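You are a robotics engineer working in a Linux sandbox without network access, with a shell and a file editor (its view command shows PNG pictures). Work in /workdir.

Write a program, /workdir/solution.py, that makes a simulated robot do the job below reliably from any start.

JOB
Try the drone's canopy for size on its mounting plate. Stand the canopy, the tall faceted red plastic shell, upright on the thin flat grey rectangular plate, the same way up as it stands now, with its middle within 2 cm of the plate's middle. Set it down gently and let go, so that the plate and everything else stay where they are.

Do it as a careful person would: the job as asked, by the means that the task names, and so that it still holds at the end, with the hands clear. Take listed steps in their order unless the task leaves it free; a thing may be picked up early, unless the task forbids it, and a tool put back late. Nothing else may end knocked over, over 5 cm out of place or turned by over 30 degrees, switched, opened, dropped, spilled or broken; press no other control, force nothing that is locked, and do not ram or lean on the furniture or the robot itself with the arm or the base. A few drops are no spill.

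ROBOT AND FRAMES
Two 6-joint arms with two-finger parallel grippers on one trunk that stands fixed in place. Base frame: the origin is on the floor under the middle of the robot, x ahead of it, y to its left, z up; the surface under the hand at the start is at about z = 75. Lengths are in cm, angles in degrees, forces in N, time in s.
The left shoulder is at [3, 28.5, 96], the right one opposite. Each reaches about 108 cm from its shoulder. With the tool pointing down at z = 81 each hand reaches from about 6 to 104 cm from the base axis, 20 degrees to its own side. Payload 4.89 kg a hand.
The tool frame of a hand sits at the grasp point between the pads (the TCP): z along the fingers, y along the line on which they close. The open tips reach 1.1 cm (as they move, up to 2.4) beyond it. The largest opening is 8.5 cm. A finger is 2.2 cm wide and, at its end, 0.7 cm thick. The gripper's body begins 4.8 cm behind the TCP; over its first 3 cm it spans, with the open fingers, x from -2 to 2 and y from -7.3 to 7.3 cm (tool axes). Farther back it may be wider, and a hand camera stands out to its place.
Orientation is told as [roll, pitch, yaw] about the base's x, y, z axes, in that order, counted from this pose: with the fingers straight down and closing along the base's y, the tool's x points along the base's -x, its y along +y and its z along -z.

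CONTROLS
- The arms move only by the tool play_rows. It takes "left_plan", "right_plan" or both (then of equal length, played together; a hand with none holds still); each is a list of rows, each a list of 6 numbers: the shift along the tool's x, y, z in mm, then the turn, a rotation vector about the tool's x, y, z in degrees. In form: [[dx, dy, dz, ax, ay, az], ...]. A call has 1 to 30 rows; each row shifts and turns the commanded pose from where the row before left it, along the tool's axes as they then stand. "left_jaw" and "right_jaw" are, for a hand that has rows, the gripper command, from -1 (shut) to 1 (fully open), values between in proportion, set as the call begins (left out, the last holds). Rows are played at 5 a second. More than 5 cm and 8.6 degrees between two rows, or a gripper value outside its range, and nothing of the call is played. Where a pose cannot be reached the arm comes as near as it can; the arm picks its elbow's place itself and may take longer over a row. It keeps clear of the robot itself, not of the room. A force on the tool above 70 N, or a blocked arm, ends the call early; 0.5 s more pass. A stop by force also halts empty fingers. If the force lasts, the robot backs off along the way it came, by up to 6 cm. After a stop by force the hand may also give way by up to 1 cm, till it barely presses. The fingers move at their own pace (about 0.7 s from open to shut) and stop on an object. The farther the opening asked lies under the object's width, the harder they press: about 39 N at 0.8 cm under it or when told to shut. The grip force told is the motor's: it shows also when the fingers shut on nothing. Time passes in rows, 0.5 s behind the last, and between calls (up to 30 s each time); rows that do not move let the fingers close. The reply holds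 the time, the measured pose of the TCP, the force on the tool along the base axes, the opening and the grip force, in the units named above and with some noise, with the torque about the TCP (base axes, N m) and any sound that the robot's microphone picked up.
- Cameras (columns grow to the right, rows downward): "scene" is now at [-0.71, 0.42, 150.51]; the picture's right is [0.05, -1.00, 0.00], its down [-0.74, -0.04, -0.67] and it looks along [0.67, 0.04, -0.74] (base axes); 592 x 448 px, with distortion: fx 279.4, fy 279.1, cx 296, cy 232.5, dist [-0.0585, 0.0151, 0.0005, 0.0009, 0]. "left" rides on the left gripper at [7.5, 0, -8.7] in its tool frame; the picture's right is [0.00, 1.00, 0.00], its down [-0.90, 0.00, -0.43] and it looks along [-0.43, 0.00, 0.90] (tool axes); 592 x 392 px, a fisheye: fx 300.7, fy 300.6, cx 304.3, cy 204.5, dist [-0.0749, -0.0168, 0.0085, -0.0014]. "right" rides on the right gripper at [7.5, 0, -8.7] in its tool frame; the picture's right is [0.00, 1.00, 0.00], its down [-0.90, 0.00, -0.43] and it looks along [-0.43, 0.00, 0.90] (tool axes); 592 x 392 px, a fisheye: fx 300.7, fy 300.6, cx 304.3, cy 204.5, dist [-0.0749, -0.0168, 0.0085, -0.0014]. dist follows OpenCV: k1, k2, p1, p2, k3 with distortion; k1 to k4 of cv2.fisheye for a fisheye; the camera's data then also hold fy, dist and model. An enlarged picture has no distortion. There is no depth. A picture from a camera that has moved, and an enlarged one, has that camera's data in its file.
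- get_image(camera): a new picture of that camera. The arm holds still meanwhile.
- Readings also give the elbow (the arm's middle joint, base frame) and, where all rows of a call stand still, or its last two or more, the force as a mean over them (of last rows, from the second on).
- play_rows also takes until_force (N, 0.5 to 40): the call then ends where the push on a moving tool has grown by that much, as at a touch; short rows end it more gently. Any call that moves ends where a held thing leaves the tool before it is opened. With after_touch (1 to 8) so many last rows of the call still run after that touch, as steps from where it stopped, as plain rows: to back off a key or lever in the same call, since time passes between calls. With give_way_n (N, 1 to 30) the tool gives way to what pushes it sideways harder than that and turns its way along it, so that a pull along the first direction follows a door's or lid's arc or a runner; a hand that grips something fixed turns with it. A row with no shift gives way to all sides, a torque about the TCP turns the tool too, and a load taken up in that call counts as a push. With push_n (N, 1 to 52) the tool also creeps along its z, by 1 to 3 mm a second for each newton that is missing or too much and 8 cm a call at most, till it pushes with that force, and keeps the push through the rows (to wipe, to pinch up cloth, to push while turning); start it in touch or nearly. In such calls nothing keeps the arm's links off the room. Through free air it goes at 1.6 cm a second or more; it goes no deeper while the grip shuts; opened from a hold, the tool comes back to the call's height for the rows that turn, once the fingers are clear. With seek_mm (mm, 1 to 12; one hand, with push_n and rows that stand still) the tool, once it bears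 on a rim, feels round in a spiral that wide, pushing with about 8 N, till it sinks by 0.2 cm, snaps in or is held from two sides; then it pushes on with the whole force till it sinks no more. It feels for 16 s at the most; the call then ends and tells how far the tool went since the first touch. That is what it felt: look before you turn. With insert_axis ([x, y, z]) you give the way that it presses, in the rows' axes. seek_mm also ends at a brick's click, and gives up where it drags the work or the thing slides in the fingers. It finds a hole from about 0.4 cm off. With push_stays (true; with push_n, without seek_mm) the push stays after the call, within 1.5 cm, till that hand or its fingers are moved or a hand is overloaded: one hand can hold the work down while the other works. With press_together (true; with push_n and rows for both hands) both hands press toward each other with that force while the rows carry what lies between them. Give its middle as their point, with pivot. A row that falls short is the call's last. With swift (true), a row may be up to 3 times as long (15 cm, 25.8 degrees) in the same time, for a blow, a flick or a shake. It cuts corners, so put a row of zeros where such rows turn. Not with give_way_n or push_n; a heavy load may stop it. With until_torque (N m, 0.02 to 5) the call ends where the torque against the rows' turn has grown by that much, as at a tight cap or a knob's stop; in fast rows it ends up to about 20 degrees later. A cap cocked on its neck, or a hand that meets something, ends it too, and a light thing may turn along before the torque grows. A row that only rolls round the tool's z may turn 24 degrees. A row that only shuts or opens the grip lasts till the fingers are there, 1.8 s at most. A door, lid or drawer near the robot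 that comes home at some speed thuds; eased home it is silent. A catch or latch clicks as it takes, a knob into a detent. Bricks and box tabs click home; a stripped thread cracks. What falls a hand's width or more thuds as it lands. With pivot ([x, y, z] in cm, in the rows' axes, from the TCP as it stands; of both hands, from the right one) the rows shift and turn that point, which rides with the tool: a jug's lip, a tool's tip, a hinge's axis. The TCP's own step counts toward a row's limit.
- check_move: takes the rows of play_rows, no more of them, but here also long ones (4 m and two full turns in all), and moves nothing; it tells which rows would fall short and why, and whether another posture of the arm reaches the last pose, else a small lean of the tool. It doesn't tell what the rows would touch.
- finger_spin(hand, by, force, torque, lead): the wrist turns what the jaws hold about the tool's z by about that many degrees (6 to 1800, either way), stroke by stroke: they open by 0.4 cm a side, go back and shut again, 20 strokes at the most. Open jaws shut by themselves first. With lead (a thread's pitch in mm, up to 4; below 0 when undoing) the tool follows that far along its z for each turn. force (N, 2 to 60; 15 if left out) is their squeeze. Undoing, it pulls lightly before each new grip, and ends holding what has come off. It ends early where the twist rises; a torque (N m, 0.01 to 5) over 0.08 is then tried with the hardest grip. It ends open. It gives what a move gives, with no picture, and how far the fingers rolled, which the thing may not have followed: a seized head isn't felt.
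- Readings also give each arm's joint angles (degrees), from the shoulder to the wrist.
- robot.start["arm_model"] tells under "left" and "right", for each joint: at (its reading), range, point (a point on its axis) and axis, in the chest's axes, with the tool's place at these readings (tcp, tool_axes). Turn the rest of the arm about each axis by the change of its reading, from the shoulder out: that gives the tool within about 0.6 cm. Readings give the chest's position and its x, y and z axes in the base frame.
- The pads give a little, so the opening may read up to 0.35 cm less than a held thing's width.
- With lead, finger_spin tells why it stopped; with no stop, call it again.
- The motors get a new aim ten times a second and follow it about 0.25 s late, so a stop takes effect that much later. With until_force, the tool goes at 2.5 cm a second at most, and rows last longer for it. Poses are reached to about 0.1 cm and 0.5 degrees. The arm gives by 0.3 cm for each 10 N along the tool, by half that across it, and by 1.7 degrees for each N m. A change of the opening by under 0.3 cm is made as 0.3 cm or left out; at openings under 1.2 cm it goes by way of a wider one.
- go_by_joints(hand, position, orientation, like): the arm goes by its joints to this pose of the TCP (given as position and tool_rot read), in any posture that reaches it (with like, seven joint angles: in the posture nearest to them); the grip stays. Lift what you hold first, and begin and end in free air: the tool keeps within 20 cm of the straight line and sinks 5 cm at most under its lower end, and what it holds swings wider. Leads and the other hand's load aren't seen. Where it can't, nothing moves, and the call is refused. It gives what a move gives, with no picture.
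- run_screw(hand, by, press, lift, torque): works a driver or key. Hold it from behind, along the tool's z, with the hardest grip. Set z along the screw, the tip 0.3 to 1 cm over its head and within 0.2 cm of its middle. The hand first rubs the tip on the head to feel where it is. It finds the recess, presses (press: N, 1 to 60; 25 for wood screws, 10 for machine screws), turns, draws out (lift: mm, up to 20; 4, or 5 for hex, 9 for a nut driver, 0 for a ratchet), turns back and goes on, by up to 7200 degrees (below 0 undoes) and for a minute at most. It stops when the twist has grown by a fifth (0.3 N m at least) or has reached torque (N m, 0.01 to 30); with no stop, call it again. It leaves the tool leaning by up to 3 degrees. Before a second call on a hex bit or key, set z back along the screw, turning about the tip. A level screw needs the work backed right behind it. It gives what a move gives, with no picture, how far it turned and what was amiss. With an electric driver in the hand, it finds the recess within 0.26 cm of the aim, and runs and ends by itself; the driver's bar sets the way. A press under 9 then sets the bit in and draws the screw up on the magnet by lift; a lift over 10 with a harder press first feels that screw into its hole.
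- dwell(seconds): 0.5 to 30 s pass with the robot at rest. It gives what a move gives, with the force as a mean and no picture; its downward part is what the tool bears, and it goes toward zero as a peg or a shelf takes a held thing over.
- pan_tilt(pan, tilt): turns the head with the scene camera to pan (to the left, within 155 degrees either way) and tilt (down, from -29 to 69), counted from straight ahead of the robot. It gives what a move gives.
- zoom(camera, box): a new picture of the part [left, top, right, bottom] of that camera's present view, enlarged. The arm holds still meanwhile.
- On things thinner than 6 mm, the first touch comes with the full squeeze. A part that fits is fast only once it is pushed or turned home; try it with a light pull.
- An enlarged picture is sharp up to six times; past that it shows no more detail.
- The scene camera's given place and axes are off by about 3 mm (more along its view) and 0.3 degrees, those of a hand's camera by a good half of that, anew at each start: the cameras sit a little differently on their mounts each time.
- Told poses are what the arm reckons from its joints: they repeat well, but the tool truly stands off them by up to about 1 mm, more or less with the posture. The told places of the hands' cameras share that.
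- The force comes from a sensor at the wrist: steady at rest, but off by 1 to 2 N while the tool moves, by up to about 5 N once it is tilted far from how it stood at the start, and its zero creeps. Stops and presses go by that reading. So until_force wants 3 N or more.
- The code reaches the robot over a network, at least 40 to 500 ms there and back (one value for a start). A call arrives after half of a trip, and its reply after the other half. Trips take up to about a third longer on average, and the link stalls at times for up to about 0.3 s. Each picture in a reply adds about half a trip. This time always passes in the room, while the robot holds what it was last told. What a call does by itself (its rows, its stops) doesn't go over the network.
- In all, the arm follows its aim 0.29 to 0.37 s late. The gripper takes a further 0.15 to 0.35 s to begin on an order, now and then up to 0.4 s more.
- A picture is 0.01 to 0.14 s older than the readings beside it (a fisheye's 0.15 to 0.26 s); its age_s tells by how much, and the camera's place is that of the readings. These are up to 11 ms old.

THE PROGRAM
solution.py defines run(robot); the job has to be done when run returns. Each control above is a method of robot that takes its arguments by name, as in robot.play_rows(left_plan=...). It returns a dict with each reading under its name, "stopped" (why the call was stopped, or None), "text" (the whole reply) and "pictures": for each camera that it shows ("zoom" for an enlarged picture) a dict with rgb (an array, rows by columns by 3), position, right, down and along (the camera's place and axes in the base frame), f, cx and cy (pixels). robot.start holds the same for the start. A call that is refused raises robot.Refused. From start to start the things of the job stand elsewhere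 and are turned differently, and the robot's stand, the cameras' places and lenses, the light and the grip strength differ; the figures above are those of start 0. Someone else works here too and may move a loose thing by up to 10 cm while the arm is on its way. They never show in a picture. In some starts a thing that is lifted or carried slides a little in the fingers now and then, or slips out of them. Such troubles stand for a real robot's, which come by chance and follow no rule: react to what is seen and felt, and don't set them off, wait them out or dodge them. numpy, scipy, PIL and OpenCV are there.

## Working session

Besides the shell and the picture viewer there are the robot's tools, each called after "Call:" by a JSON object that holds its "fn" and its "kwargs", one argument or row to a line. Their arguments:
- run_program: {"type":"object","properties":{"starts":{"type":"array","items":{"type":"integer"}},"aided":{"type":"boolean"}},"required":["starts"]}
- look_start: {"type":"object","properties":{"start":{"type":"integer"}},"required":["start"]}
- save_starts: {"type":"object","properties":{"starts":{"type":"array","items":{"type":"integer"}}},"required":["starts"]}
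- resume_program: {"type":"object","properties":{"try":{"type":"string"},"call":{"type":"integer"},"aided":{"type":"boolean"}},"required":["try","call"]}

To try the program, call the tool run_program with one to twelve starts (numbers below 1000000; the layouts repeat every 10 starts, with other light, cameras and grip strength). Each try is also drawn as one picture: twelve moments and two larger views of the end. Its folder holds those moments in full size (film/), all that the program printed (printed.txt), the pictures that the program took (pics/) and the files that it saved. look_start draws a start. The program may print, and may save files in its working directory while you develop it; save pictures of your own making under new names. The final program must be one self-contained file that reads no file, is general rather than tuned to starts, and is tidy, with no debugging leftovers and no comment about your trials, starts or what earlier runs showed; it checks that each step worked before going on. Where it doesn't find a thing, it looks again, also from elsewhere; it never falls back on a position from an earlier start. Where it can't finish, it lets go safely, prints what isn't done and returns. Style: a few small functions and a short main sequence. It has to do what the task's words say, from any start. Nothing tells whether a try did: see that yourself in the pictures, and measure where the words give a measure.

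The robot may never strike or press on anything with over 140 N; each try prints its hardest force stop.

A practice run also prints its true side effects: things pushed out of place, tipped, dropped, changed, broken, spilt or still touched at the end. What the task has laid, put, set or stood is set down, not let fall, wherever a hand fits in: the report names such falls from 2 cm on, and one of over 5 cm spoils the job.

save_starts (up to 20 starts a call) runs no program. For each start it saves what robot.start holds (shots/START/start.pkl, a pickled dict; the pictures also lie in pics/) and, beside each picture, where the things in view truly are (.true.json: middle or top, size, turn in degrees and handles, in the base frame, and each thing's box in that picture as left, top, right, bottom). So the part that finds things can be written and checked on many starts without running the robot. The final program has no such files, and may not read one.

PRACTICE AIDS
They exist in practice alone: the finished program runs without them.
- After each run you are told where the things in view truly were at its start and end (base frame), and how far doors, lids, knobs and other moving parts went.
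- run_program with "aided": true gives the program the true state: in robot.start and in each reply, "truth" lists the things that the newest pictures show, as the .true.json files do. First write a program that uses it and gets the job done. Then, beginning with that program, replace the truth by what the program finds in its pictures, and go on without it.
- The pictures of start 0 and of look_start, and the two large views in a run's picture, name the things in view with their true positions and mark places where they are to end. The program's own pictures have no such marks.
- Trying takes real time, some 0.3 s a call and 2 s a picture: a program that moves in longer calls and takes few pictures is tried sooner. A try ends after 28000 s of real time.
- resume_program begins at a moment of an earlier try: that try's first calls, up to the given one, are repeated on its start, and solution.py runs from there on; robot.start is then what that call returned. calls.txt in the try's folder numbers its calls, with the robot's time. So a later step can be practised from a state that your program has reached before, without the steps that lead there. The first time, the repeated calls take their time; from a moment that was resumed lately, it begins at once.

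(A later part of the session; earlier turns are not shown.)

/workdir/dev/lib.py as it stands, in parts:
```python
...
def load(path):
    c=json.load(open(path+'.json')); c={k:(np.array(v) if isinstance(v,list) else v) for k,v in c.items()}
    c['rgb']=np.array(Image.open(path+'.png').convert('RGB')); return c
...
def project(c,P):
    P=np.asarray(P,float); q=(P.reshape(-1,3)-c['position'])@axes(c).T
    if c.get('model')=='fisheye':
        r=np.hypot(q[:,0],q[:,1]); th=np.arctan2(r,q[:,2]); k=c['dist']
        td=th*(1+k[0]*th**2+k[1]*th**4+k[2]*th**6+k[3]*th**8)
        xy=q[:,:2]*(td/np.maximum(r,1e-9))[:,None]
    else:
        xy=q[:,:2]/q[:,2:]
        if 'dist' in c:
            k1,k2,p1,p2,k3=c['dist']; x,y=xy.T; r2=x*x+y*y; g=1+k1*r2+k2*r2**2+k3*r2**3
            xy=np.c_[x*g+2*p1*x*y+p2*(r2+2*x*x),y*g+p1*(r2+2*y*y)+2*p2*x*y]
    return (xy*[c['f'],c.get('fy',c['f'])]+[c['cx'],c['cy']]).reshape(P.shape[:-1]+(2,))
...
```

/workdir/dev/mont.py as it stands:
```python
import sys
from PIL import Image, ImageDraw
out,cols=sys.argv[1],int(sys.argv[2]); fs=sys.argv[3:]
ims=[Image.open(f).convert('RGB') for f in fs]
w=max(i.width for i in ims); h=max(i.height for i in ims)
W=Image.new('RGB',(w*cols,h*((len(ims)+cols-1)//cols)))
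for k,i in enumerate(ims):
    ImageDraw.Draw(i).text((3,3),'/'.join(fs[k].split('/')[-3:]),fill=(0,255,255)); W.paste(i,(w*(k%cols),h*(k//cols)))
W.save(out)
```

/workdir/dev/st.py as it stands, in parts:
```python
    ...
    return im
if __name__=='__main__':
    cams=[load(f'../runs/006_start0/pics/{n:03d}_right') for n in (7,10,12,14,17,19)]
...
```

```bash
cd /workdir; grep -v "^go" runs/008_start3/log.txt | cut -c1-190; python3 dev/mont.py pics/m2.png 2 runs/008_start3/pics/*zoom.png
```

```text
[97.73 -7.26 83.56]
up L ([91.5, -15.1, 77.4], -100.0, 45, [9.6, 4.4, 4.4], [73.9, 80.8]) None ([96.2, -8.4, 83.5], -90.0, 0) ([87.9, -10.2, 75.6], -142.0)
up L ([91.5, -15.1, 77.4], -100.0, 45, [9.6, 4.4, 4.4], [73.9, 80.8]) None ([96.2, -8.4, 83.5], -90.0, 0) ([87.9, -10.2, 75.6], -142.0)
over L ([91.5, -15.1, 77.4], -100.0, 45, [9.6, 4.4, 4.4], [73.9, 80.8]) None ([93.2, -8.9, 83.5], -90.0, 0) ([87.9, -10.2, 75.6], -142.0)
over L ([91.5, -15.1, 77.4], -100.0, 45, [9.6, 4.4, 4.4], [73.9, 80.8]) [92.5, -18.4, 78.7] ([90.2, -9.3, 83.5], -90.0, 0) ([87.9, -10.2, 75.6], -142.0)
over L ([91.5, -15.1, 77.4], -100.0, 45, [9.6, 4.4, 4.4], [73.9, 80.8]) None ([87.0, -10.0, 83.4], -88.0, 0) ([87.9, -10.2, 75.6], -142.0)
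down L ([91.5, -15.1, 77.4], -100.0, 45, [9.6, 4.4, 4.4], [73.9, 80.8]) None ([87.0, -9.9, 82.4], -88.0, 0) ([87.9, -10.2, 75.6], -142.0)
down L ([91.6, -15.2, 77.4], -101.0, 45, [9.6, 4.4, 4.4], [73.9, 80.8]) None ([87.0, -9.9, 81.3], -88.0, 0) ([87.9, -10.2, 75.6], -142.0)
down L ([91.6, -15.2, 77.4], -101.0, 45, [9.6, 4.4, 4.4], [73.9, 80.8]) None ([87.0, -9.9, 80.8], -88.0, 0) ([87.9, -10.2, 75.6], -142.0)
STOP stopped in row 5 (right hand): the force on the tool changed by as much as was asked; the commanded pose now lies on the row's line, as far along as the tool got
down L ([91.6, -15.2, 77.4], -101.0, 45, [9.6, 4.4, 4.4], [73.9, 80.8]) None ([87.0, -9.9, 80.3], -88.0, 0) ([87.9, -10.2, 75.5], -142.0)
open L ([91.6, -15.2, 77.4], -101.0, 45, [9.6, 4.4, 4.4], [73.9, 80.8]) None ([87.0, -10.0, 80.4], -88.0, 1) ([87.9, -10.2, 75.6], -142.0)
open L ([91.6, -15.2, 77.4], -101.0, 45, [9.6, 4.4, 4.4], [73.9, 80.8]) None ([87.0, -10.0, 80.4], -88.0, 1) ([87.9, -10.2, 75.6], -142.0)
open L ([91.6, -15.2, 77.4], -101.0, 45, [9.6, 4.4, 4.4], [73.9, 80.8]) [92.5, -18.4, 78.7] ([87.0, -10.0, 80.4], -88.0, 1) ([87.9, -10.2, 75.6], -142.0)
back L ([91.6, -15.2, 77.4], -101.0, 45, [9.6, 4.4, 4.4], [73.9, 80.8]) None ([87.0, -10.0, 80.4], -88.0, 1) ([87.9, -10.2, 75.6], -142.0)
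back L ([91.6, -15.2, 77.4], -101.0, 45, [9.6, 4.4, 4.4], [73.9, 80.8]) [92.5, -18.4, 78.7] ([87.0, -10.0, 80.4], -88.0, 1) ([87.9, -10.2, 75.6], -142.0)
back L ([91.6, -15.2, 77.4], -101.0, 45, [9.6, 4.4, 4.4], [73.9, 80.8]) [92.5, -18.4, 78.7] ([87.0, -10.0, 80.4], -88.0, 1) ([87.9, -10.2, 75.6], -142.0)
```

View /workdir/pics/m2.png

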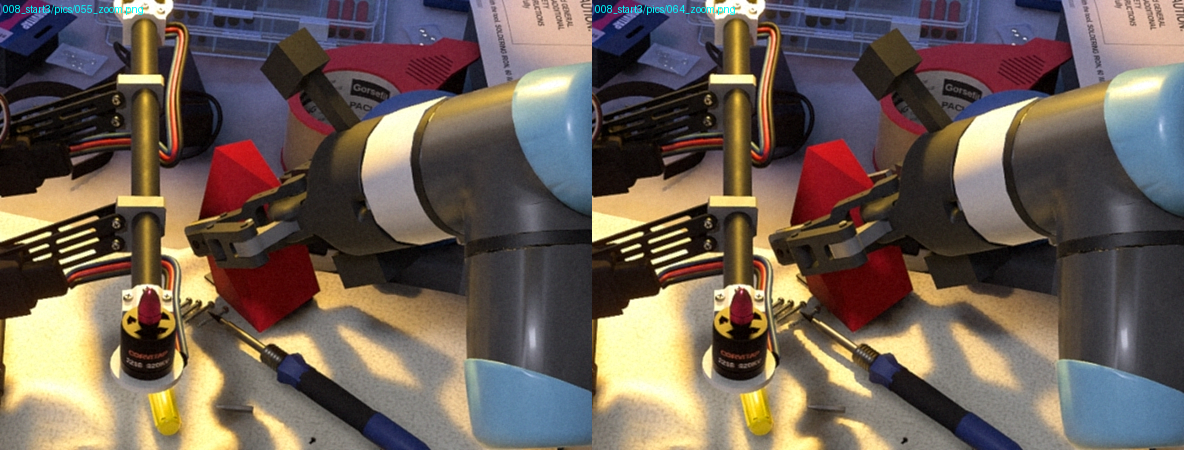

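```bash
cd /workdir/dev
cat > t6.py <<'E'
from lib import *
import glob
rows=[]
for s in (1,2,3,7):
    d=f'../runs/007_start{s}/pics/'
    fs=[sorted(glob.glob(d+'*zoom.png'))[0],sorted(glob.glob(d+'*right.png'))[6],sorted(glob.glob(d+'*right.png'))[10],d+'000_scene.png']
    r=[]
    for f in fs:
        im=np.array(Image.open(f).convert('RGB')).astype(np.float32); b=cv2.GaussianBlur(im,(0,0),.8)
        red=(b[...,0]-b[...,1:].max(2))/(b[...,0]+10)
        o=(im*.5).astype(np.uint8)
        for t,c in ((.4,(0,0,255)),(.5,(0,255,255)),(.6,(0,255,0)),(.7,(255,255,0)),(.8,(255,0,0))): o[red>t]=c
        r.append(cv2.resize(o,(444,300),interpolation=cv2.INTER_AREA))
    rows.append(np.hstack(r))
Image.fromarray(np.vstack(rows)).save('../pics/t.png')
E
python3 t6.py
```

```text
(no output)
```

View /workdir/pics/t.png

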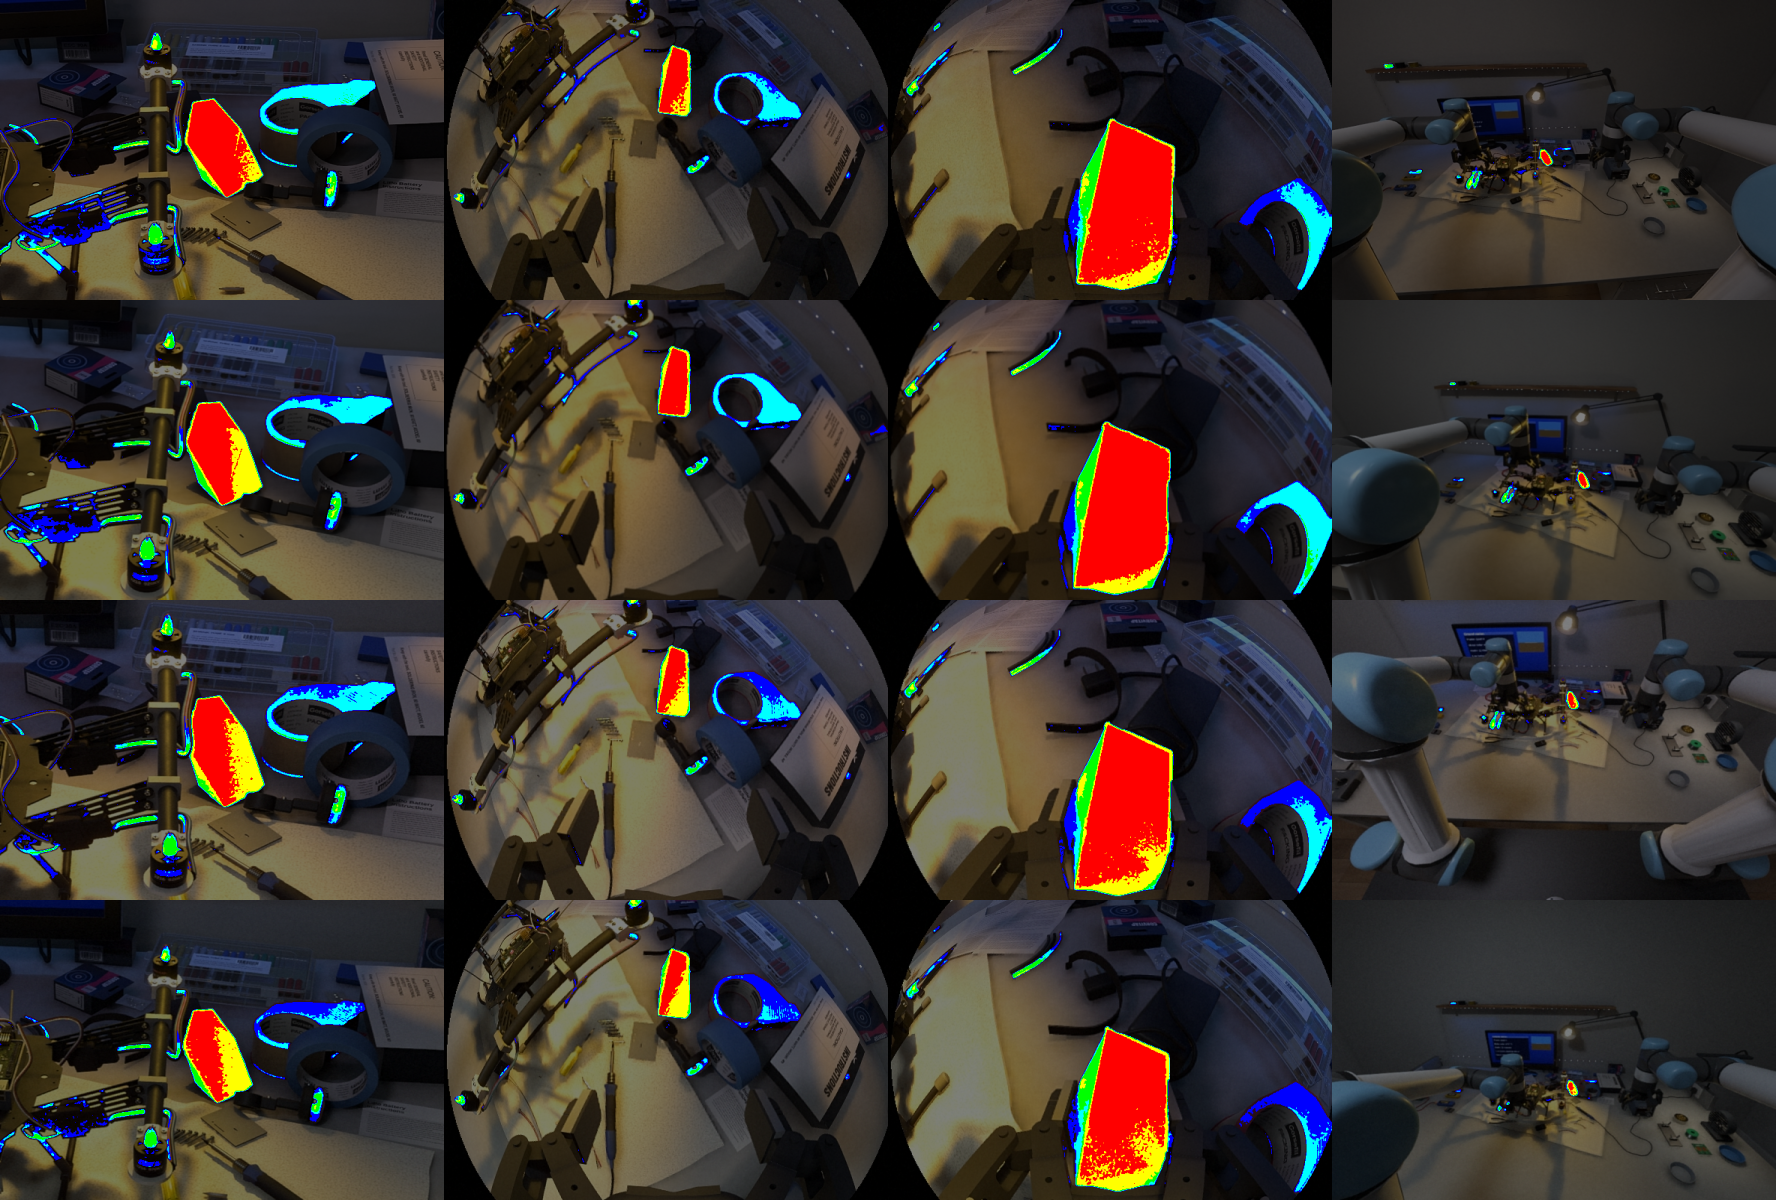

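```bash
cd /workdir/dev; python3 - <<'E'
from lib import *
np.set_printoptions(suppress=True,precision=2)
X=np.array([[99.09,-5.33,84.35],[99.87,-7.62,84.36],[97.66,-10.34,81.3],[97.59,-4.44,79.97],[92.42,-8.44,75],[95.14,-12.52,76.16],[96.78,-12.18,75.03],[99.96,-8.67,75.15],[96.38,-5.86,75.02]])
o=np.array([96.19,-8.48,75]); print(Rot.from_euler('z',-45,degrees=True).apply(X-o).round(2).tolist())
print(Rot.from_euler('z',-45,degrees=True).apply(np.array([[97.73,-7.33,79.8],[97.1,-8.26,78.1]])-o))
E
cat > see.py <<'E'
"""Stand the red canopy upright on the grey mounting plate (cm, degrees, base frame)."""
from itertools import product

import cv2
import numpy as np
from scipy.optimize import least_squares
from scipy.spatial import ConvexHull, cKDTree
from scipy.spatial.transform import Rotation

TABLE = 75.0
PLATE_SIZE = (6.0, 4.4)
# The canopy's corners in its own frame: origin on its foot, right under its middle.
CORNERS = np.array([[4.28, 0.18, 9.35], [3.21, -1.99, 9.36], [-0.28, -2.35, 6.3],
                    [3.85, 1.87, 4.97], [-2.64, 2.69, 0.0], [-3.6, -2.11, 1.16],
                    [-2.2, -3.03, 0.03], [2.53, -2.8, 0.15], [1.99, 1.72, 0.02]])
CORE = np.array([0.8, -0.5, 3.1])
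MIDDLE = np.array([0.0, 0.0, 4.7])


# ---------------------------------------------------------------- poses and cameras

def pose(position=(0, 0, 0), rotation=Rotation.identity()):
    matrix = np.eye(4)
    matrix[:3, :3], matrix[:3, 3] = rotation.as_matrix(), position
    return matrix


def turn(axes, *angles):
    return Rotation.from_euler(axes, angles, degrees=True)


def apply(matrix, points):
    return points @ matrix[..., :3, :3].swapaxes(-1, -2) + matrix[..., None, :3, 3]


def camera_axes(cam):
    return np.array([cam["right"], cam["down"], cam["along"]], float)


def intrinsics(cam):
    matrix = np.array([[cam["f"], 0, cam["cx"]], [0, cam.get("fy", cam["f"]), cam["cy"]], [0, 0, 1]])
    return matrix, np.array(cam.get("dist", np.zeros(4)), float)


def project(cam, points):
    local = (points.reshape(-1, 1, 3) - cam["position"]) @ camera_axes(cam).T
    local[..., 2] = np.maximum(local[..., 2], 0.1)
    lens = cv2.fisheye if cam.get("model") == "fisheye" else cv2
    pixels = lens.projectPoints(local, np.zeros(3), np.zeros(3), *intrinsics(cam))[0]
    return pixels.reshape(points.shape[:-1] + (2,))


def unproject(cam, pixels):
    """Pixels as points of the camera's plane at unit distance."""
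    lens = cv2.fisheye if cam.get("model") == "fisheye" else cv2
    flat = lens.undistortPoints(np.array(pixels, float).reshape(-1, 1, 2), *intrinsics(cam))
    return np.c_[flat[:, 0], np.ones(len(flat))]


def view_of(cam, points):
    """The picture's log colours at a grid of points, and where the picture shows them."""
    height, width = cam["rgb"].shape[:2]
    pixels = project(cam, points).astype(np.float32)
    shown = ((pixels > 2) & (pixels < [width - 3, height - 3])).all(-1)
    if cam.get("model") == "fisheye":
        across, down = np.moveaxis((pixels - [cam["cx"], cam["cy"]]) / cam["f"], -1, 0)
        fingers = (down > 0.55) | (down > 0.1) & (abs(across) > 0.26)
        shown &= (np.hypot(across, down) < 0.93) & ~fingers
    colours = cv2.remap(cam["rgb"], pixels, None, cv2.INTER_CUBIC).astype(np.float32)
    return np.log(cv2.GaussianBlur(colours, (0, 0), 0.7) + 25), shown


def level_grid(centre, step, size):
    """A horizontal square of points: rows along x, columns along y."""
    offsets = (np.mgrid[:size, :size].transpose(1, 2, 0) - size / 2) * step
    return np.dstack([offsets, np.zeros((size, size))]) + centre


# ---------------------------------------------------------------- the canopy

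def red_outlines(cam):
    """Outlines of the most saturated red patches, the largest first."""
    rgb = cv2.GaussianBlur(cam["rgb"].astype(np.float32), (0, 0), 0.8)
    redness = (rgb[..., 0] - rgb[..., 1:].max(-1)) / (rgb[..., 0] + 10)
    level = max(0.45, 0.7 * cv2.erode(redness, np.ones((5, 5))).max())
    mask = cv2.morphologyEx((redness > level).astype(np.uint8), cv2.MORPH_OPEN, np.ones((3, 3)))
    mask = cv2.dilate(mask, cv2.getStructuringElement(cv2.MORPH_CROSS, (3, 3)))
    outlines = cv2.findContours(mask, cv2.RETR_EXTERNAL, cv2.CHAIN_APPROX_NONE)[0]
    return [o[:, 0] for o in sorted(outlines, key=cv2.contourArea, reverse=True) if len(o) > 25]


def outlines_near(cams, point):
    """For each picture that has one, the largest red outline close to the point."""
    found = []
    for cam in cams:
        pixel = project(cam, point)
        reach = 3 * cam["f"] / np.linalg.norm(point - cam["position"])
        near = [o for o in red_outlines(cam) if cv2.pointPolygonTest(o, tuple(pixel), True) > -reach]
        if near:
            found.append((cam, unproject(cam, near[0][np.linspace(0, len(near[0]) - 1, 80, dtype=int)])))
    return found


def outline_gaps(canopy, outlines):
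    """How far each outline point lies outside the canopy's silhouette."""
    gaps = []
    for cam, points in outlines:
        local = (apply(canopy, CORNERS) - cam["position"]) @ camera_axes(cam).T
        sides = ConvexHull(local[:, :2] / np.maximum(local[:, 2:], 0.5)).equations
        gaps.append((points @ sides.T).max(1) * local[:, 2].mean())
    return np.concatenate(gaps)


def fit_canopy(guess, outlines, free=(0, 1, 2, 3, 4, 5), slack=0.12):
    """The pose near the guess that fits the outlines, and the share of them that it explains."""
    core = apply(guess, CORE)[0]

    def moved(values):
        change = np.zeros(6)
        change[list(free)] = values
        return pose(core + change[:3], Rotation.from_rotvec(change[3:] / 4)) @ pose(-core) @ guess

    values = np.zeros(len(free))
    for scale in (0.6, slack):
        values = least_squares(lambda v: outline_gaps(moved(v), outlines), values,
                               loss="cauchy", f_scale=scale, max_nfev=25).x
    return moved(values), np.mean(abs(outline_gaps(moved(values), outlines)) < 2 * slack)


def find_canopy(cams):
    """The pose of the standing canopy in these pictures and its share, or None."""
    fits = []
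    for outline in red_outlines(cams[0])[:3]:
        ray = unproject(cams[0], outline.mean(0))[0] @ camera_axes(cams[0])
        core = cams[0]["position"] + ray * (TABLE + CORE[2] - cams[0]["position"][2]) / ray[2]
        outlines = outlines_near(cams, core)
        if ray[2] < 0 and outlines:
            guesses = [pose(core, turn("z", yaw)) @ pose(-CORE) for yaw in range(0, 360, 30)]
            fits += [(*fit_canopy(guess, outlines, (0, 1, 5)), outlines) for guess in guesses]
    if not fits:
        return None
    canopy, share, outlines = max(fits, key=lambda fit: fit[1])
    return fit_canopy(canopy, outlines) if len(outlines) > 1 else (canopy, share)


# ---------------------------------------------------------------- the plate

def edge_field(cams, centre, size):
    """Mean edge direction over the pictures, on a level square with 1 mm pixels."""
    grid = level_grid(centre, 0.1, size)
    total, count = np.zeros((size, size, 2), np.float32), np.zeros((size, size, 1), np.float32)
    for cam in cams:
        colours, shown = view_of(cam, grid)
        slope = np.dstack(np.gradient(cv2.GaussianBlur(colours.mean(-1), (0, 0), 1.0)))
        total += shown[..., None] * slope / np.sqrt((slope ** 2).sum(-1, keepdims=True) + 0.02 ** 2)
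        count += shown[..., None]
    return total / np.maximum(count, min(2, len(cams)))


def match_plate(cams, centre, size, heights, yaws):
    """Score, middle and yaw of the best plate-sized rectangle with four edges and a plain face."""
    long, wide = (round(5 * side) for side in PLATE_SIZE)
    best = (-np.inf, None, None)
    for z in heights:
        field = edge_field(cams, [*centre[:2], z], size)
        for yaw in yaws:
            axes = turn("z", yaw).as_matrix()[:2, :2].astype(np.float32)
            spin = cv2.getRotationMatrix2D((size / 2, size / 2), -yaw, 1)
            turned = cv2.warpAffine(field, spin, (size, size)) @ axes
            ends = abs(cv2.blur(turned[..., 0], (2 * wide - 3, 1)))
            flanks = abs(cv2.blur(turned[..., 1], (1, 2 * long - 3)))
            sides = [np.roll(ends, s * long, 0) for s in (1, -1)] + [np.roll(flanks, s * wide, 1) for s in (1, -1)]
            face = cv2.blur(np.linalg.norm(turned, axis=-1), (2 * wide - 9, 2 * long - 9))
            score = (np.mean(sides, 0) + np.min(sides, 0)) / 2 - face / 2
            peak = np.unravel_index(score.argmax(), score.shape)
            if score[peak] > best[0]:
                best = (score[peak], np.r_[centre[:2] + axes @ (np.array(peak) - size / 2) * 0.1, z], yaw)
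    return best


def find_plate(cams, centre):
    _, middle, yaw = match_plate(cams, centre, 560, [TABLE + 0.3, TABLE + 1.1], range(0, 180, 4))
    return match_plate(cams, middle, 110, TABLE + np.arange(-0.4, 2.1, 0.15), range(yaw - 4, yaw + 5))


# ---------------------------------------------------------------- everything else

def sweep_edges(views, index, focal, heights):
    """3D edge points of one levelled view, at the heights where the other views agree best."""
    def product_mean(a, b):
        return cv2.blur(cv2.transform(a * b, np.ones((1, 3), np.float32)), (5, 5))[edges]

    origin, detail, shown, edges = views[index]
    size, energy = len(shown), product_mean(detail, detail) + 3e-4
    scores = []
    for z in heights:
        matches = []
        for place, other, other_shown, _ in views[:index] + views[index + 1:]:
            scale = (origin[2] - z) / (place[2] - z)
            shift = size / 2 * (1 - scale) + focal * (origin - place)[:2] / (place[2] - z)
            warp = np.array([[scale, 0, shift[1]], [0, scale, shift[0]]])
            seen, valid = (cv2.warpAffine(image, warp, (size, size), flags=cv2.WARP_INVERSE_MAP | cv2.INTER_LINEAR)
                           for image in (other, other_shown))
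            matches.append(valid[edges] * product_mean(detail, seen) / np.sqrt(energy * (product_mean(seen, seen) + 3e-4)))
        scores.append(np.sort(matches, 0)[-2:].mean(0))
    scores = np.array(scores)
    z, best = heights[scores.argmax(0)], scores.max(0)
    rival = np.where(abs(heights[:, None] - z) > 1.3, scores, 0).max(0)
    points = np.c_[origin[:2] + (np.transpose(edges) - size / 2) / focal * (origin[2] - z)[:, None], z]
    return points[(best > 0.7) & (rival < best - 0.08)]


def edge_cloud(cams, focal=280, size=560):
    """Points on the edges of the things under the cameras that several views confirm."""
    views = []
    for cam in cams:
        colours, shown = view_of(cam, level_grid(cam["position"] - [0, 0, 1], 1 / focal, size))
        edges = cv2.Canny(((colours - 3.2) * 100).astype(np.uint8), 25, 50, L2gradient=True)
        detail = colours - cv2.GaussianBlur(colours, (0, 0), 2.5)
        views.append((cam["position"], detail, shown.astype(np.uint8), np.nonzero(edges * shown)))
    heights = np.arange(TABLE - 1, TABLE + 23, 0.25)
    clouds = [sweep_edges(views, index, focal, heights) for index in range(len(views))]
    points = np.vstack(clouds)
    votes = sum(cKDTree(cloud).query(points)[0] < 0.35 for cloud in clouds)
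    return points[votes >= 3]
E
cat > t7.py <<'E'
import sys,glob,time
import lib
from see import *
np.set_printoptions(suppress=True,precision=2,linewidth=170)
OFF={0:(0,0),3:(0,0),6:(0,0),9:(0,0),1:(5,5),4:(5,5),7:(5,5),2:(0,5),5:(0,5),8:(0,5)}
def desc(T,C): return f"{T[:3,3]-C} {Rotation.from_matrix(T[:3,:3]).as_euler('xyz',degrees=True).round(1)}"
for s in range(1,9):
    d=f'../runs/007_start{s}/pics/'; o=np.r_[OFF[s],0]; C=o+[96.2,-8.45,75]; P=o+[87.9,-10.2,75.75]
    R=[lib.load(f[:-4]) for f in sorted(glob.glob(d+'*right.png'))[1:]]; Z=[lib.load(f[:-4]) for f in sorted(glob.glob(d+'*zoom.png'))]
    t=time.time(); T,sh=find_canopy(Z[:1]); print(s,'head',desc(T,C),round(sh,2),round(time.time()-t,1))
    t=time.time(); T,sh=find_canopy([R[3]]+R[:3]+R[4:7]); print('  survey',desc(T,C),round(sh,2),round(time.time()-t,1))
    for n,k,dz in (('pre',7,0),('at',8,0),('shut',9,0),('up',10,3.8)):
        G=pose([0,0,dz])@T; U,sh=fit_canopy(G,outlines_near([R[k]],apply(G,CORE)[0])); print('  ',n,desc(U,C+[0,0,dz]),round(sh,2))
    t=time.time(); sc,m,y=find_plate(R[:7],C); print('  plate',round(sc,2),m-P,y,round(time.time()-t,1))
    for z in Z[:3]:
        sc,m,y=match_plate([z],P,300,[75.75],range(0,180,3)); print('   head plate',round(sc,2),m-P,y,end='')
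    print()
E
python3 t7.py
```

```text
[[4.28, 0.18, 9.35], [3.21, -1.99, 9.36], [-0.28, -2.35, 6.3], [3.85, 1.87, 4.97], [-2.64, 2.69, 0.0], [-3.6, -2.11, 1.16], [-2.2, -3.03, 0.03], [2.53, -2.8, 0.15], [1.99, 1.72, 0.02]]
[[ 1.9  -0.28  4.8 ]
 [ 0.8  -0.49  3.1 ]]
1 head [1.03 0.22 0.  ] [ 0.   0.  46.2] 0.96 0.6
  survey [ 0.14 -0.01 -0.12] [ 1.7  1.9 45.4] 0.9 1.3
   pre [ 0.19 -0.12  0.23] [ 0.3 -0.3 44.1] 1.0
   at [ 0.86  0.13 -0.04] [-1.9 -3.5 44.3] 0.82
   shut [ 0.73  0.27 -0.17] [ 0.7 -3.1 47.4] 0.92
   up [ 0.84  0.13 -0.11] [-1.1 -3.1 45.7] 0.78Traceback (most recent call last):
  File "/workdir/dev/t7.py", line 14, in <module>
    t=time.time(); sc,m,y=find_plate(R[:7],C); print('  plate',round(sc,2),m-P,y,round(time.time()-t,1))
                          ~~~~~~~~~~^^^^^^^^^
  File "/workdir/dev/see.py", line 182, in find_plate
    _, middle, yaw = match_plate(cams, centre, 560, [TABLE + 0.3, TABLE + 1.1], range(0, 180, 4))
                     ~~~~~~~~~~~^^^^^^^^^^^^^^^^^^^^^^^^^^^^^^^^^^^^^^^^^^^^^^^^^^^^^^^^^^^^^^^^^
  File "/workdir/dev/see.py", line 177, in match_plate
    best = (score[peak], np.r_[centre[:2] + axes @ (np.array(peak) - size / 2) * 0.1, z], yaw)
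                                            ~~~~~^~~~~~~~~~~~~~~~~~~~~~~~~~~~~
ValueError: matmul: Input operand 1 has a mismatch in its core dimension 0, with gufunc signature (n?,k),(k,m?)->(n?,m?) (size 2 is different from 3)
```

```bash
cd /workdir/dev; python3 - <<'E'
s=open('see.py').read()
s=s.replace('''def turn(axes, *angles):
    return Rotation.from_euler(axes, angles, degrees=True)''','''def turn(x=0, y=0, z=0):
    return Rotation.from_euler("xyz", [x, y, z], degrees=True)''').replace('turn("z", yaw)','turn(z=yaw)')
open('see.py','w').write(s)
E
python3 t7.py
```

```text
1 head [1.03 0.22 0.  ] [ 0.   0.  46.2] 0.96 0.6
  survey [ 0.14 -0.01 -0.12] [ 1.7  1.9 45.4] 0.9 1.6
   pre [ 0.19 -0.12  0.23] [ 0.3 -0.3 44.1] 1.0
   at [ 0.86  0.13 -0.04] [-1.9 -3.5 44.3] 0.82
   shut [ 0.73  0.27 -0.17] [ 0.7 -3.1 47.4] 0.92
   up [ 0.84  0.13 -0.11] [-1.1 -3.1 45.7] 0.78
  plate 0.55 [ 0.13 -0.11 -0.1 ] 36 2.8
   head plate 0.58 [0.8  0.13 0.  ] 39   head plate 0.59 [0.48 0.52 0.  ] 39   head plate 0.3 [10.01 15.73  0.  ] 96
2 head [-0.62 -0.07  0.  ] [ 0.   0.  46.5] 0.98 0.7
  survey [-0.17  0.11  0.17] [ 1.7  1.4 44.9] 0.89 1.5
   pre [-0.1  -0.01  0.4 ] [ 0.1 -0.5 43.8] 0.99
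   at [ 0.32  0.22 -0.01] [-0.9 -2.  44.3] 0.84
   shut [ 0.25  0.27 -0.05] [ 1.1 -1.7 47.6] 0.94
   up [ 0.31  0.23 -0.  ] [-0.  -1.9 46.3] 0.78
  plate 0.52 [-0.21  0.02  0.05] 35 2.7
   head plate 0.6 [-0.72 -0.07  0.  ] 39   head plate 0.57 [-0.89  0.31  0.  ] 39   head plate 0.39 [-5.57 13.91  0.  ] 123
3 head [ 0.76 -0.5   0.  ] [ 0.   0.  45.1] 0.91 0.7
  survey [-0.02  0.12  0.22] [ 1.4  1.2 45.2] 0.91 1.6
   pre [-0.03 -0.06  0.36] [ 0.2  0.3 44.4] 0.98
   at [0.44 0.08 0.17] [-0.9 -1.8 44.7] 0.81
   shut [0.4  0.13 0.07] [ 1.  -1.7 47.6] 0.91
   up [0.48 0.11 0.11] [ 0.2 -2.  46.9] 0.76
  plate 0.55 [-0.07 -0.    0.2 ] 36 2.3
   head plate 0.59 [ 0.57 -0.45  0.  ] 36   head plate 0.52 [ 0.42 -0.04  0.  ] 39   head plate 0.32 [ 0.68 15.61  0.  ] 105
4 head [ 0.52 -0.78  0.  ] [ 0.   0.  45.9] 0.99 0.6
  survey [-0.16  0.19  0.07] [ 1.6  1.4 44.9] 0.92 1.5
   pre [-0.08  0.01  0.32] [-0.  -0.5 43.8] 0.99
   at [ 0.38  0.25 -0.19] [-0.5 -2.2 45.6] 0.84
   shut [ 0.29  0.34 -0.19] [ 1.5 -2.  48.2] 0.94
   up [ 0.41  0.31 -0.11] [ 0.1 -2.4 46.7] 0.75
  plate 0.52 [-0.21  0.02  0.05] 35 2.7
   head plate 0.59 [ 0.31 -0.76  0.  ] 36   head plate 0.58 [ 0.35 -0.75  0.  ] 39   head plate 0.37 [ 2.01 15.4   0.  ] 9
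5 head [-0.8  -0.23  0.  ] [ 0.   0.  45.1] 1.0 0.6
  survey [-0.41  0.26 -0.05] [ 2.1  1.3 45.5] 0.91 1.7
   pre [-0.3   0.01  0.08] [ 0.5  0.4 44.3] 0.98
   at [ 0.06  0.09 -0.1 ] [-0.2 -1.3 45.5] 0.84
   shut [-0.02  0.18 -0.2 ] [ 1.6 -1.1 48.1] 0.95
   up [ 0.06  0.11 -0.24] [ 0.2 -1.1 46.7] 0.72
  plate 0.52 [-0.46  0.2  -0.1 ] 36 2.7
   head plate 0.59 [-0.8  -0.13  0.  ] 39   head plate 0.53 [-0.97  0.24  0.  ] 39   head plate 0.4 [-5.25 13.4   0.  ] 123
6 head [-0.62 -0.05  0.  ] [ 0.   0.  44.9] 0.9 0.7
  survey [-0.04  0.32  0.36] [ 1.6  0.7 45.3] 0.9 1.6
   pre [-0.1   0.13  0.47] [-0.   0.1 44. ] 1.0
   at [0.46 0.07 0.43] [-4.5 -2.6 40. ] 0.82
   shut [ 0.19  0.49 -0.1 ] [ 1.8 -1.3 47.6] 0.91
   up [0.33 0.36 0.11] [-0.8 -2.4 45.1] 0.78
  plate 0.54 [-0.1   0.22  0.35] 35 2.7
   head plate 0.57 [-0.56  0.06  0.  ] 39   head plate 0.57 [-0.81  0.37  0.  ] 39   head plate 0.33 [ 0.65 15.09  0.  ] 9
7 head [-1.08  0.68  0.  ] [ 0.   0.  46.1] 0.98 0.7
  survey [-0.13 -0.09 -0.25] [ 1.8  1.3 45.7] 0.9 1.5
   pre [ 0.01 -0.19 -0.06] [ 0.3  0.9 44.3] 0.98
   at [ 0.7   0.02 -0.32] [-1.7 -2.9 44.4] 0.8
   shut [ 0.6   0.12 -0.52] [ 0.7 -2.3 48.4] 0.85
   up [-0.02  1.38 -5.39] [-0.5  8.4 36.3] 0.57
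  plate 0.53 [-0.17 -0.2  -0.4 ] 36 2.3
   head plate 0.54 [-1.38  1.07  0.  ] 39   head plate 0.54 [-1.38  1.07  0.  ] 39   head plate 0.41 [-5.18 14.4   0.  ] 123
8 head [-0.82  0.02  0.  ] [ 0.   0.  45.8] 1.0 0.6
  survey [0.15 0.05 0.06] [ 1.6  1.  45. ] 0.92 1.4
   pre [ 0.21 -0.07  0.1 ] [ 0.3  0.2 44.5] 0.96
   at [ 0.86  0.19 -0.17] [-1.  -3.5 45.4] 0.85
   shut [ 0.83  0.23 -0.28] [ 0.8 -3.3 47.7] 0.9
   up [ 0.36  0.5  -4.65] [-2.   4.3 34.3] 0.82
  plate 0.54 [ 0.13 -0.11  0.05] 36 2.6
   head plate 0.58 [-0.84  0.09  0.  ] 39   head plate 0.54 [-1.02  0.46  0.  ] 39   head plate 0.4 [ 8.22 15.54  0.  ] 96
```

```bash
cd /workdir/dev; cat > t8.py <<'E'
import sys,glob,time
import lib
from see import *
from PIL import Image
def draw(c,T,box,k=2):
    im=cv2.resize(c['rgb'],None,fx=k,fy=k,interpolation=cv2.INTER_CUBIC); V=apply(T,CORNERS)
    for s in ConvexHull(CORNERS).simplices:
        for a,b in ((0,1),(1,2),(0,2)):
            p=(project(c,np.linspace(V[s[a]],V[s[b]],10))+.5)*k-.5; cv2.polylines(im,[p.round().astype(np.int32)],False,(0,255,0),1)
    for cam,pts in outlines_near([c],apply(T,CORE)[0]):
        for u in project(c,pts@camera_axes(c)+c['position']): cv2.circle(im,tuple(((u+.5)*k-.5).round().astype(int).tolist()),2,(0,255,255),-1)
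    return im[box[1]*k:box[3]*k,box[0]*k:box[2]*k]
if __name__=='__main__':
    d='../runs/007_start1/pics/'; R=[lib.load(f[:-4]) for f in sorted(glob.glob(d+'*right.png'))[1:]]
    T=pose([101.2+.1,-3.45,75],turn(z=44.5))
    a=draw(R[8],T,(200,130,400,392),3); b=draw(R[10],pose([0,0,3.8])@T,(200,130,400,392),3)
    f=edge_field(R[:7],[92.9,-5.2,75.7],160); im=np.dstack([128+127*f,np.full((160,160),128)]).astype(np.uint8)
    im=cv2.resize(im,(560,560)); c=np.zeros((786,560,3),np.uint8); c[:560]=im
    Image.fromarray(np.hstack([a,b,c])).save('../pics/t.png')
E
python3 t8.py
```

```text
(no output)
```

View /workdir/pics/t.png

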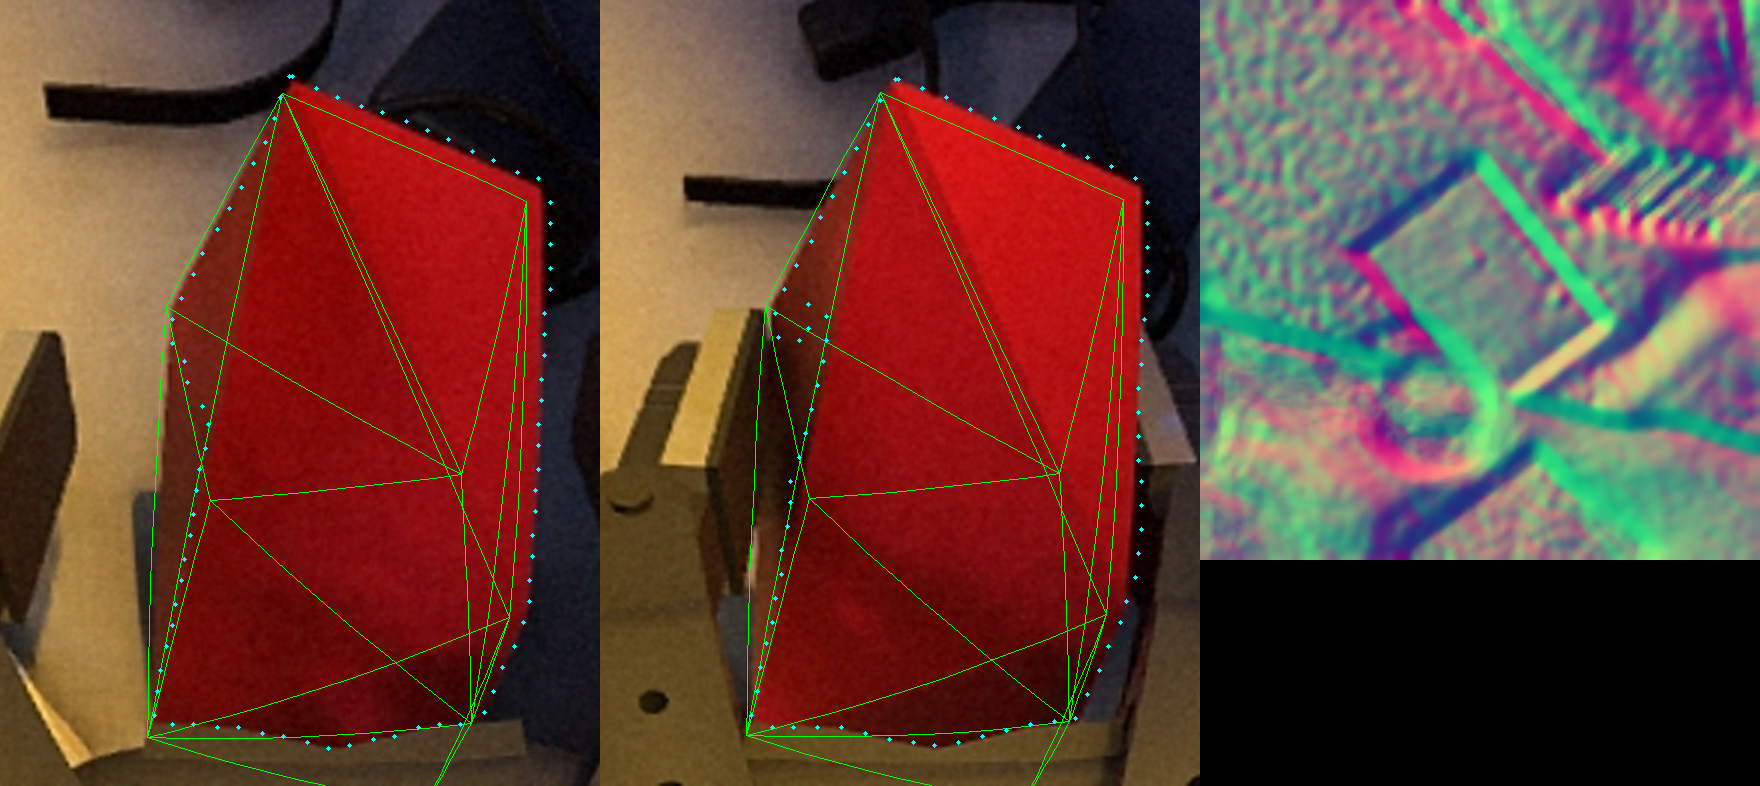

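```bash
cd /workdir/dev; python3 - <<'E'
s=open('see.py').read()
a=s.index('def red_outlines'); b=s.index('def outline_gaps')
s=s[:a]+'''def red_outlines(cam):
    """Outlines of the most saturated red patches, the largest first."""
    rgb = cv2.GaussianBlur(cam["rgb"].astype(np.float32), (0, 0), 0.8)
    redness = (rgb[..., 0] - rgb[..., 1:].max(-1)) / (rgb[..., 0] + 10)
    level = max(0.45, 0.68 * cv2.erode(redness, np.ones((5, 5))).max())
    mask = cv2.morphologyEx((redness > level).astype(np.uint8), cv2.MORPH_OPEN, np.ones((3, 3)))
    outlines = cv2.findContours(mask, cv2.RETR_EXTERNAL, cv2.CHAIN_APPROX_NONE)[0]
    return [o[:, 0] for o in sorted(outlines, key=cv2.contourArea, reverse=True) if len(o) > 25]


def sharpen(cam, outline):
    """Points of an outline, each moved onto the strongest edge beside it; none at the palm."""
    rgb = cv2.GaussianBlur(cam["rgb"].astype(np.float32), (0, 0), 0.8)
    strength = np.square(np.gradient(rgb, axis=(0, 1))).sum((0, 3))
    around = outline[::max(1, len(outline) // 80), None] + list(product(range(-2, 3), repeat=2))
    around = np.clip(around, 0, np.array(strength.shape[::-1]) - 1)
    pixels = around[np.arange(len(around)), strength[around[..., 1], around[..., 0]].argmax(1)]
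    return pixels[pixels[:, 1] < cam["cy"] + 0.52 * cam["f"]] if cam.get("model") == "fisheye" else pixels


def outlines_near(cams, point):
    """For each picture that has one, the largest red outline close to the point."""
    found = []
    for cam in cams:
        pixel = project(cam, point)
        reach = 3 * cam["f"] / np.linalg.norm(point - cam["position"])
        near = [o for o in red_outlines(cam) if cv2.pointPolygonTest(o, tuple(pixel), True) > -reach]
        pixels = sharpen(cam, near[0]) if near else []
        if len(pixels) > 20:
            found.append((cam, unproject(cam, pixels)))
    return found


'''+s[b:]
s=s.replace("slack=0.12","slack=0.08").replace("for scale in (0.6, slack)","for scale in (0.6, 0.15, 0.05)").replace("< 2 * slack)","< 0.2)").replace(", slack=0.08","")
open('see.py','w').write(s)
t=open('t7.py').read()
t=t.split("    t=time.time(); sc,m,y")[0].replace("print(s,'head',desc(T,C),round(sh,2),round(time.time()-t,1))","").replace("print('  survey'","print(s,'survey'").replace("range(1,9)","(1,2,3,5,6,7,8)")
open('t7b.py','w').write(t)
E
python3 t7b.py
```

```text
1 survey [ 0.17 -0.03 -0.07] [ 0.7  0.9 45.1] 0.88 1.1
   pre [ 0.13 -0.12  0.11] [ 0.5  1.1 44.9] 0.95
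   at [ 0.7   0.05 -0.02] [-1.5 -2.6 45.2] 0.86
   shut [ 0.22 -0.11  0.17] [-0.2  0.3 44.7] 0.91
   up [ 0.32 -0.85  0.72] [-7.   1.1 38.7] 0.79
2 survey [-0.16  0.15  0.05] [ 1.4  0.4 45.4] 0.85 2.0
   pre [-0.14  0.02  0.28] [ 0.3  0.2 44.7] 0.96
   at [ 0.35  0.22 -0.02] [-1.2 -2.6 45.2] 0.84
   shut [0.02 0.07 0.14] [ 0.1 -0.4 45.6] 0.94
   up [ 1.14  0.53 -0.15] [-3.3 -7.3 44.7] 0.79
3 survey [0.   0.1  0.25] [ 0.8  0.6 45.6] 0.88 2.1
   pre [-0.07 -0.03  0.28] [ 0.5  0.9 45.2] 0.91
   at [0.64 0.15 0.18] [-1.9 -3.6 44.7] 0.88
   shut [0.65 0.1  0.18] [-1.9 -3.4 44.6] 0.97
   up [0.98 0.24 0.09] [-2.7 -5.3 44.5] 0.76
5 survey [-0.43  0.26 -0.08] [ 1.5  0.5 45.7] 0.85 2.1
   pre [-0.33  0.06  0.01] [ 0.8  0.6 45.1] 0.94
   at [ 0.08  0.08 -0.02] [-0.8 -2.  45.3] 0.88
   shut [-0.19 -0.01  0.07] [ 0.  -0.4 45.7] 0.92
   up [-0.22 -0.73  0.55] [-5.8  1.7 40.6] 0.74
6 survey [-0.01  0.32  0.35] [ 0.6  0.  45.1] 0.88 2.1
   pre [-0.12  0.15  0.46] [-0.1 -0.3 44.8] 0.99
   at [0.46 0.4  0.2 ] [-1.8 -3.7 44.6] 0.87
   shut [-0.12  0.12  0.43] [-0.4 -0.  44.5] 0.88
   up [-0.1  -0.55  0.86] [-6.4  1.4 38.3] 0.79
7 survey [-0.18 -0.04 -0.32] [ 2.1  0.7 46.5] 0.85 1.7
   pre [-0.03 -0.17 -0.07] [ 0.3  0.8 45. ] 0.89
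   at [ 0.96  0.13 -0.39] [-2.6 -4.9 44.9] 0.85
   shut [ 0.72  0.03 -0.26] [-2.1 -3.6 44.8] 0.94
   up [-1.83 -2.74 -0.47] [-18.6  37.1  36.1] 0.54
8 survey [0.2  0.06 0.  ] [ 0.5  0.2 44.8] 0.88 2.0
   pre [ 0.15 -0.02 -0.  ] [ 0.7  0.9 45.2] 0.86
   at [ 0.64  0.05 -0.09] [-0.9 -2.3 45.3] 0.86
   shut [ 0.25 -0.15  0.1 ] [ 0.3  0.2 45. ] 0.91
   up [ 1.    1.07 -4.08] [-1.1 -3.9 39.4] 0.77
```

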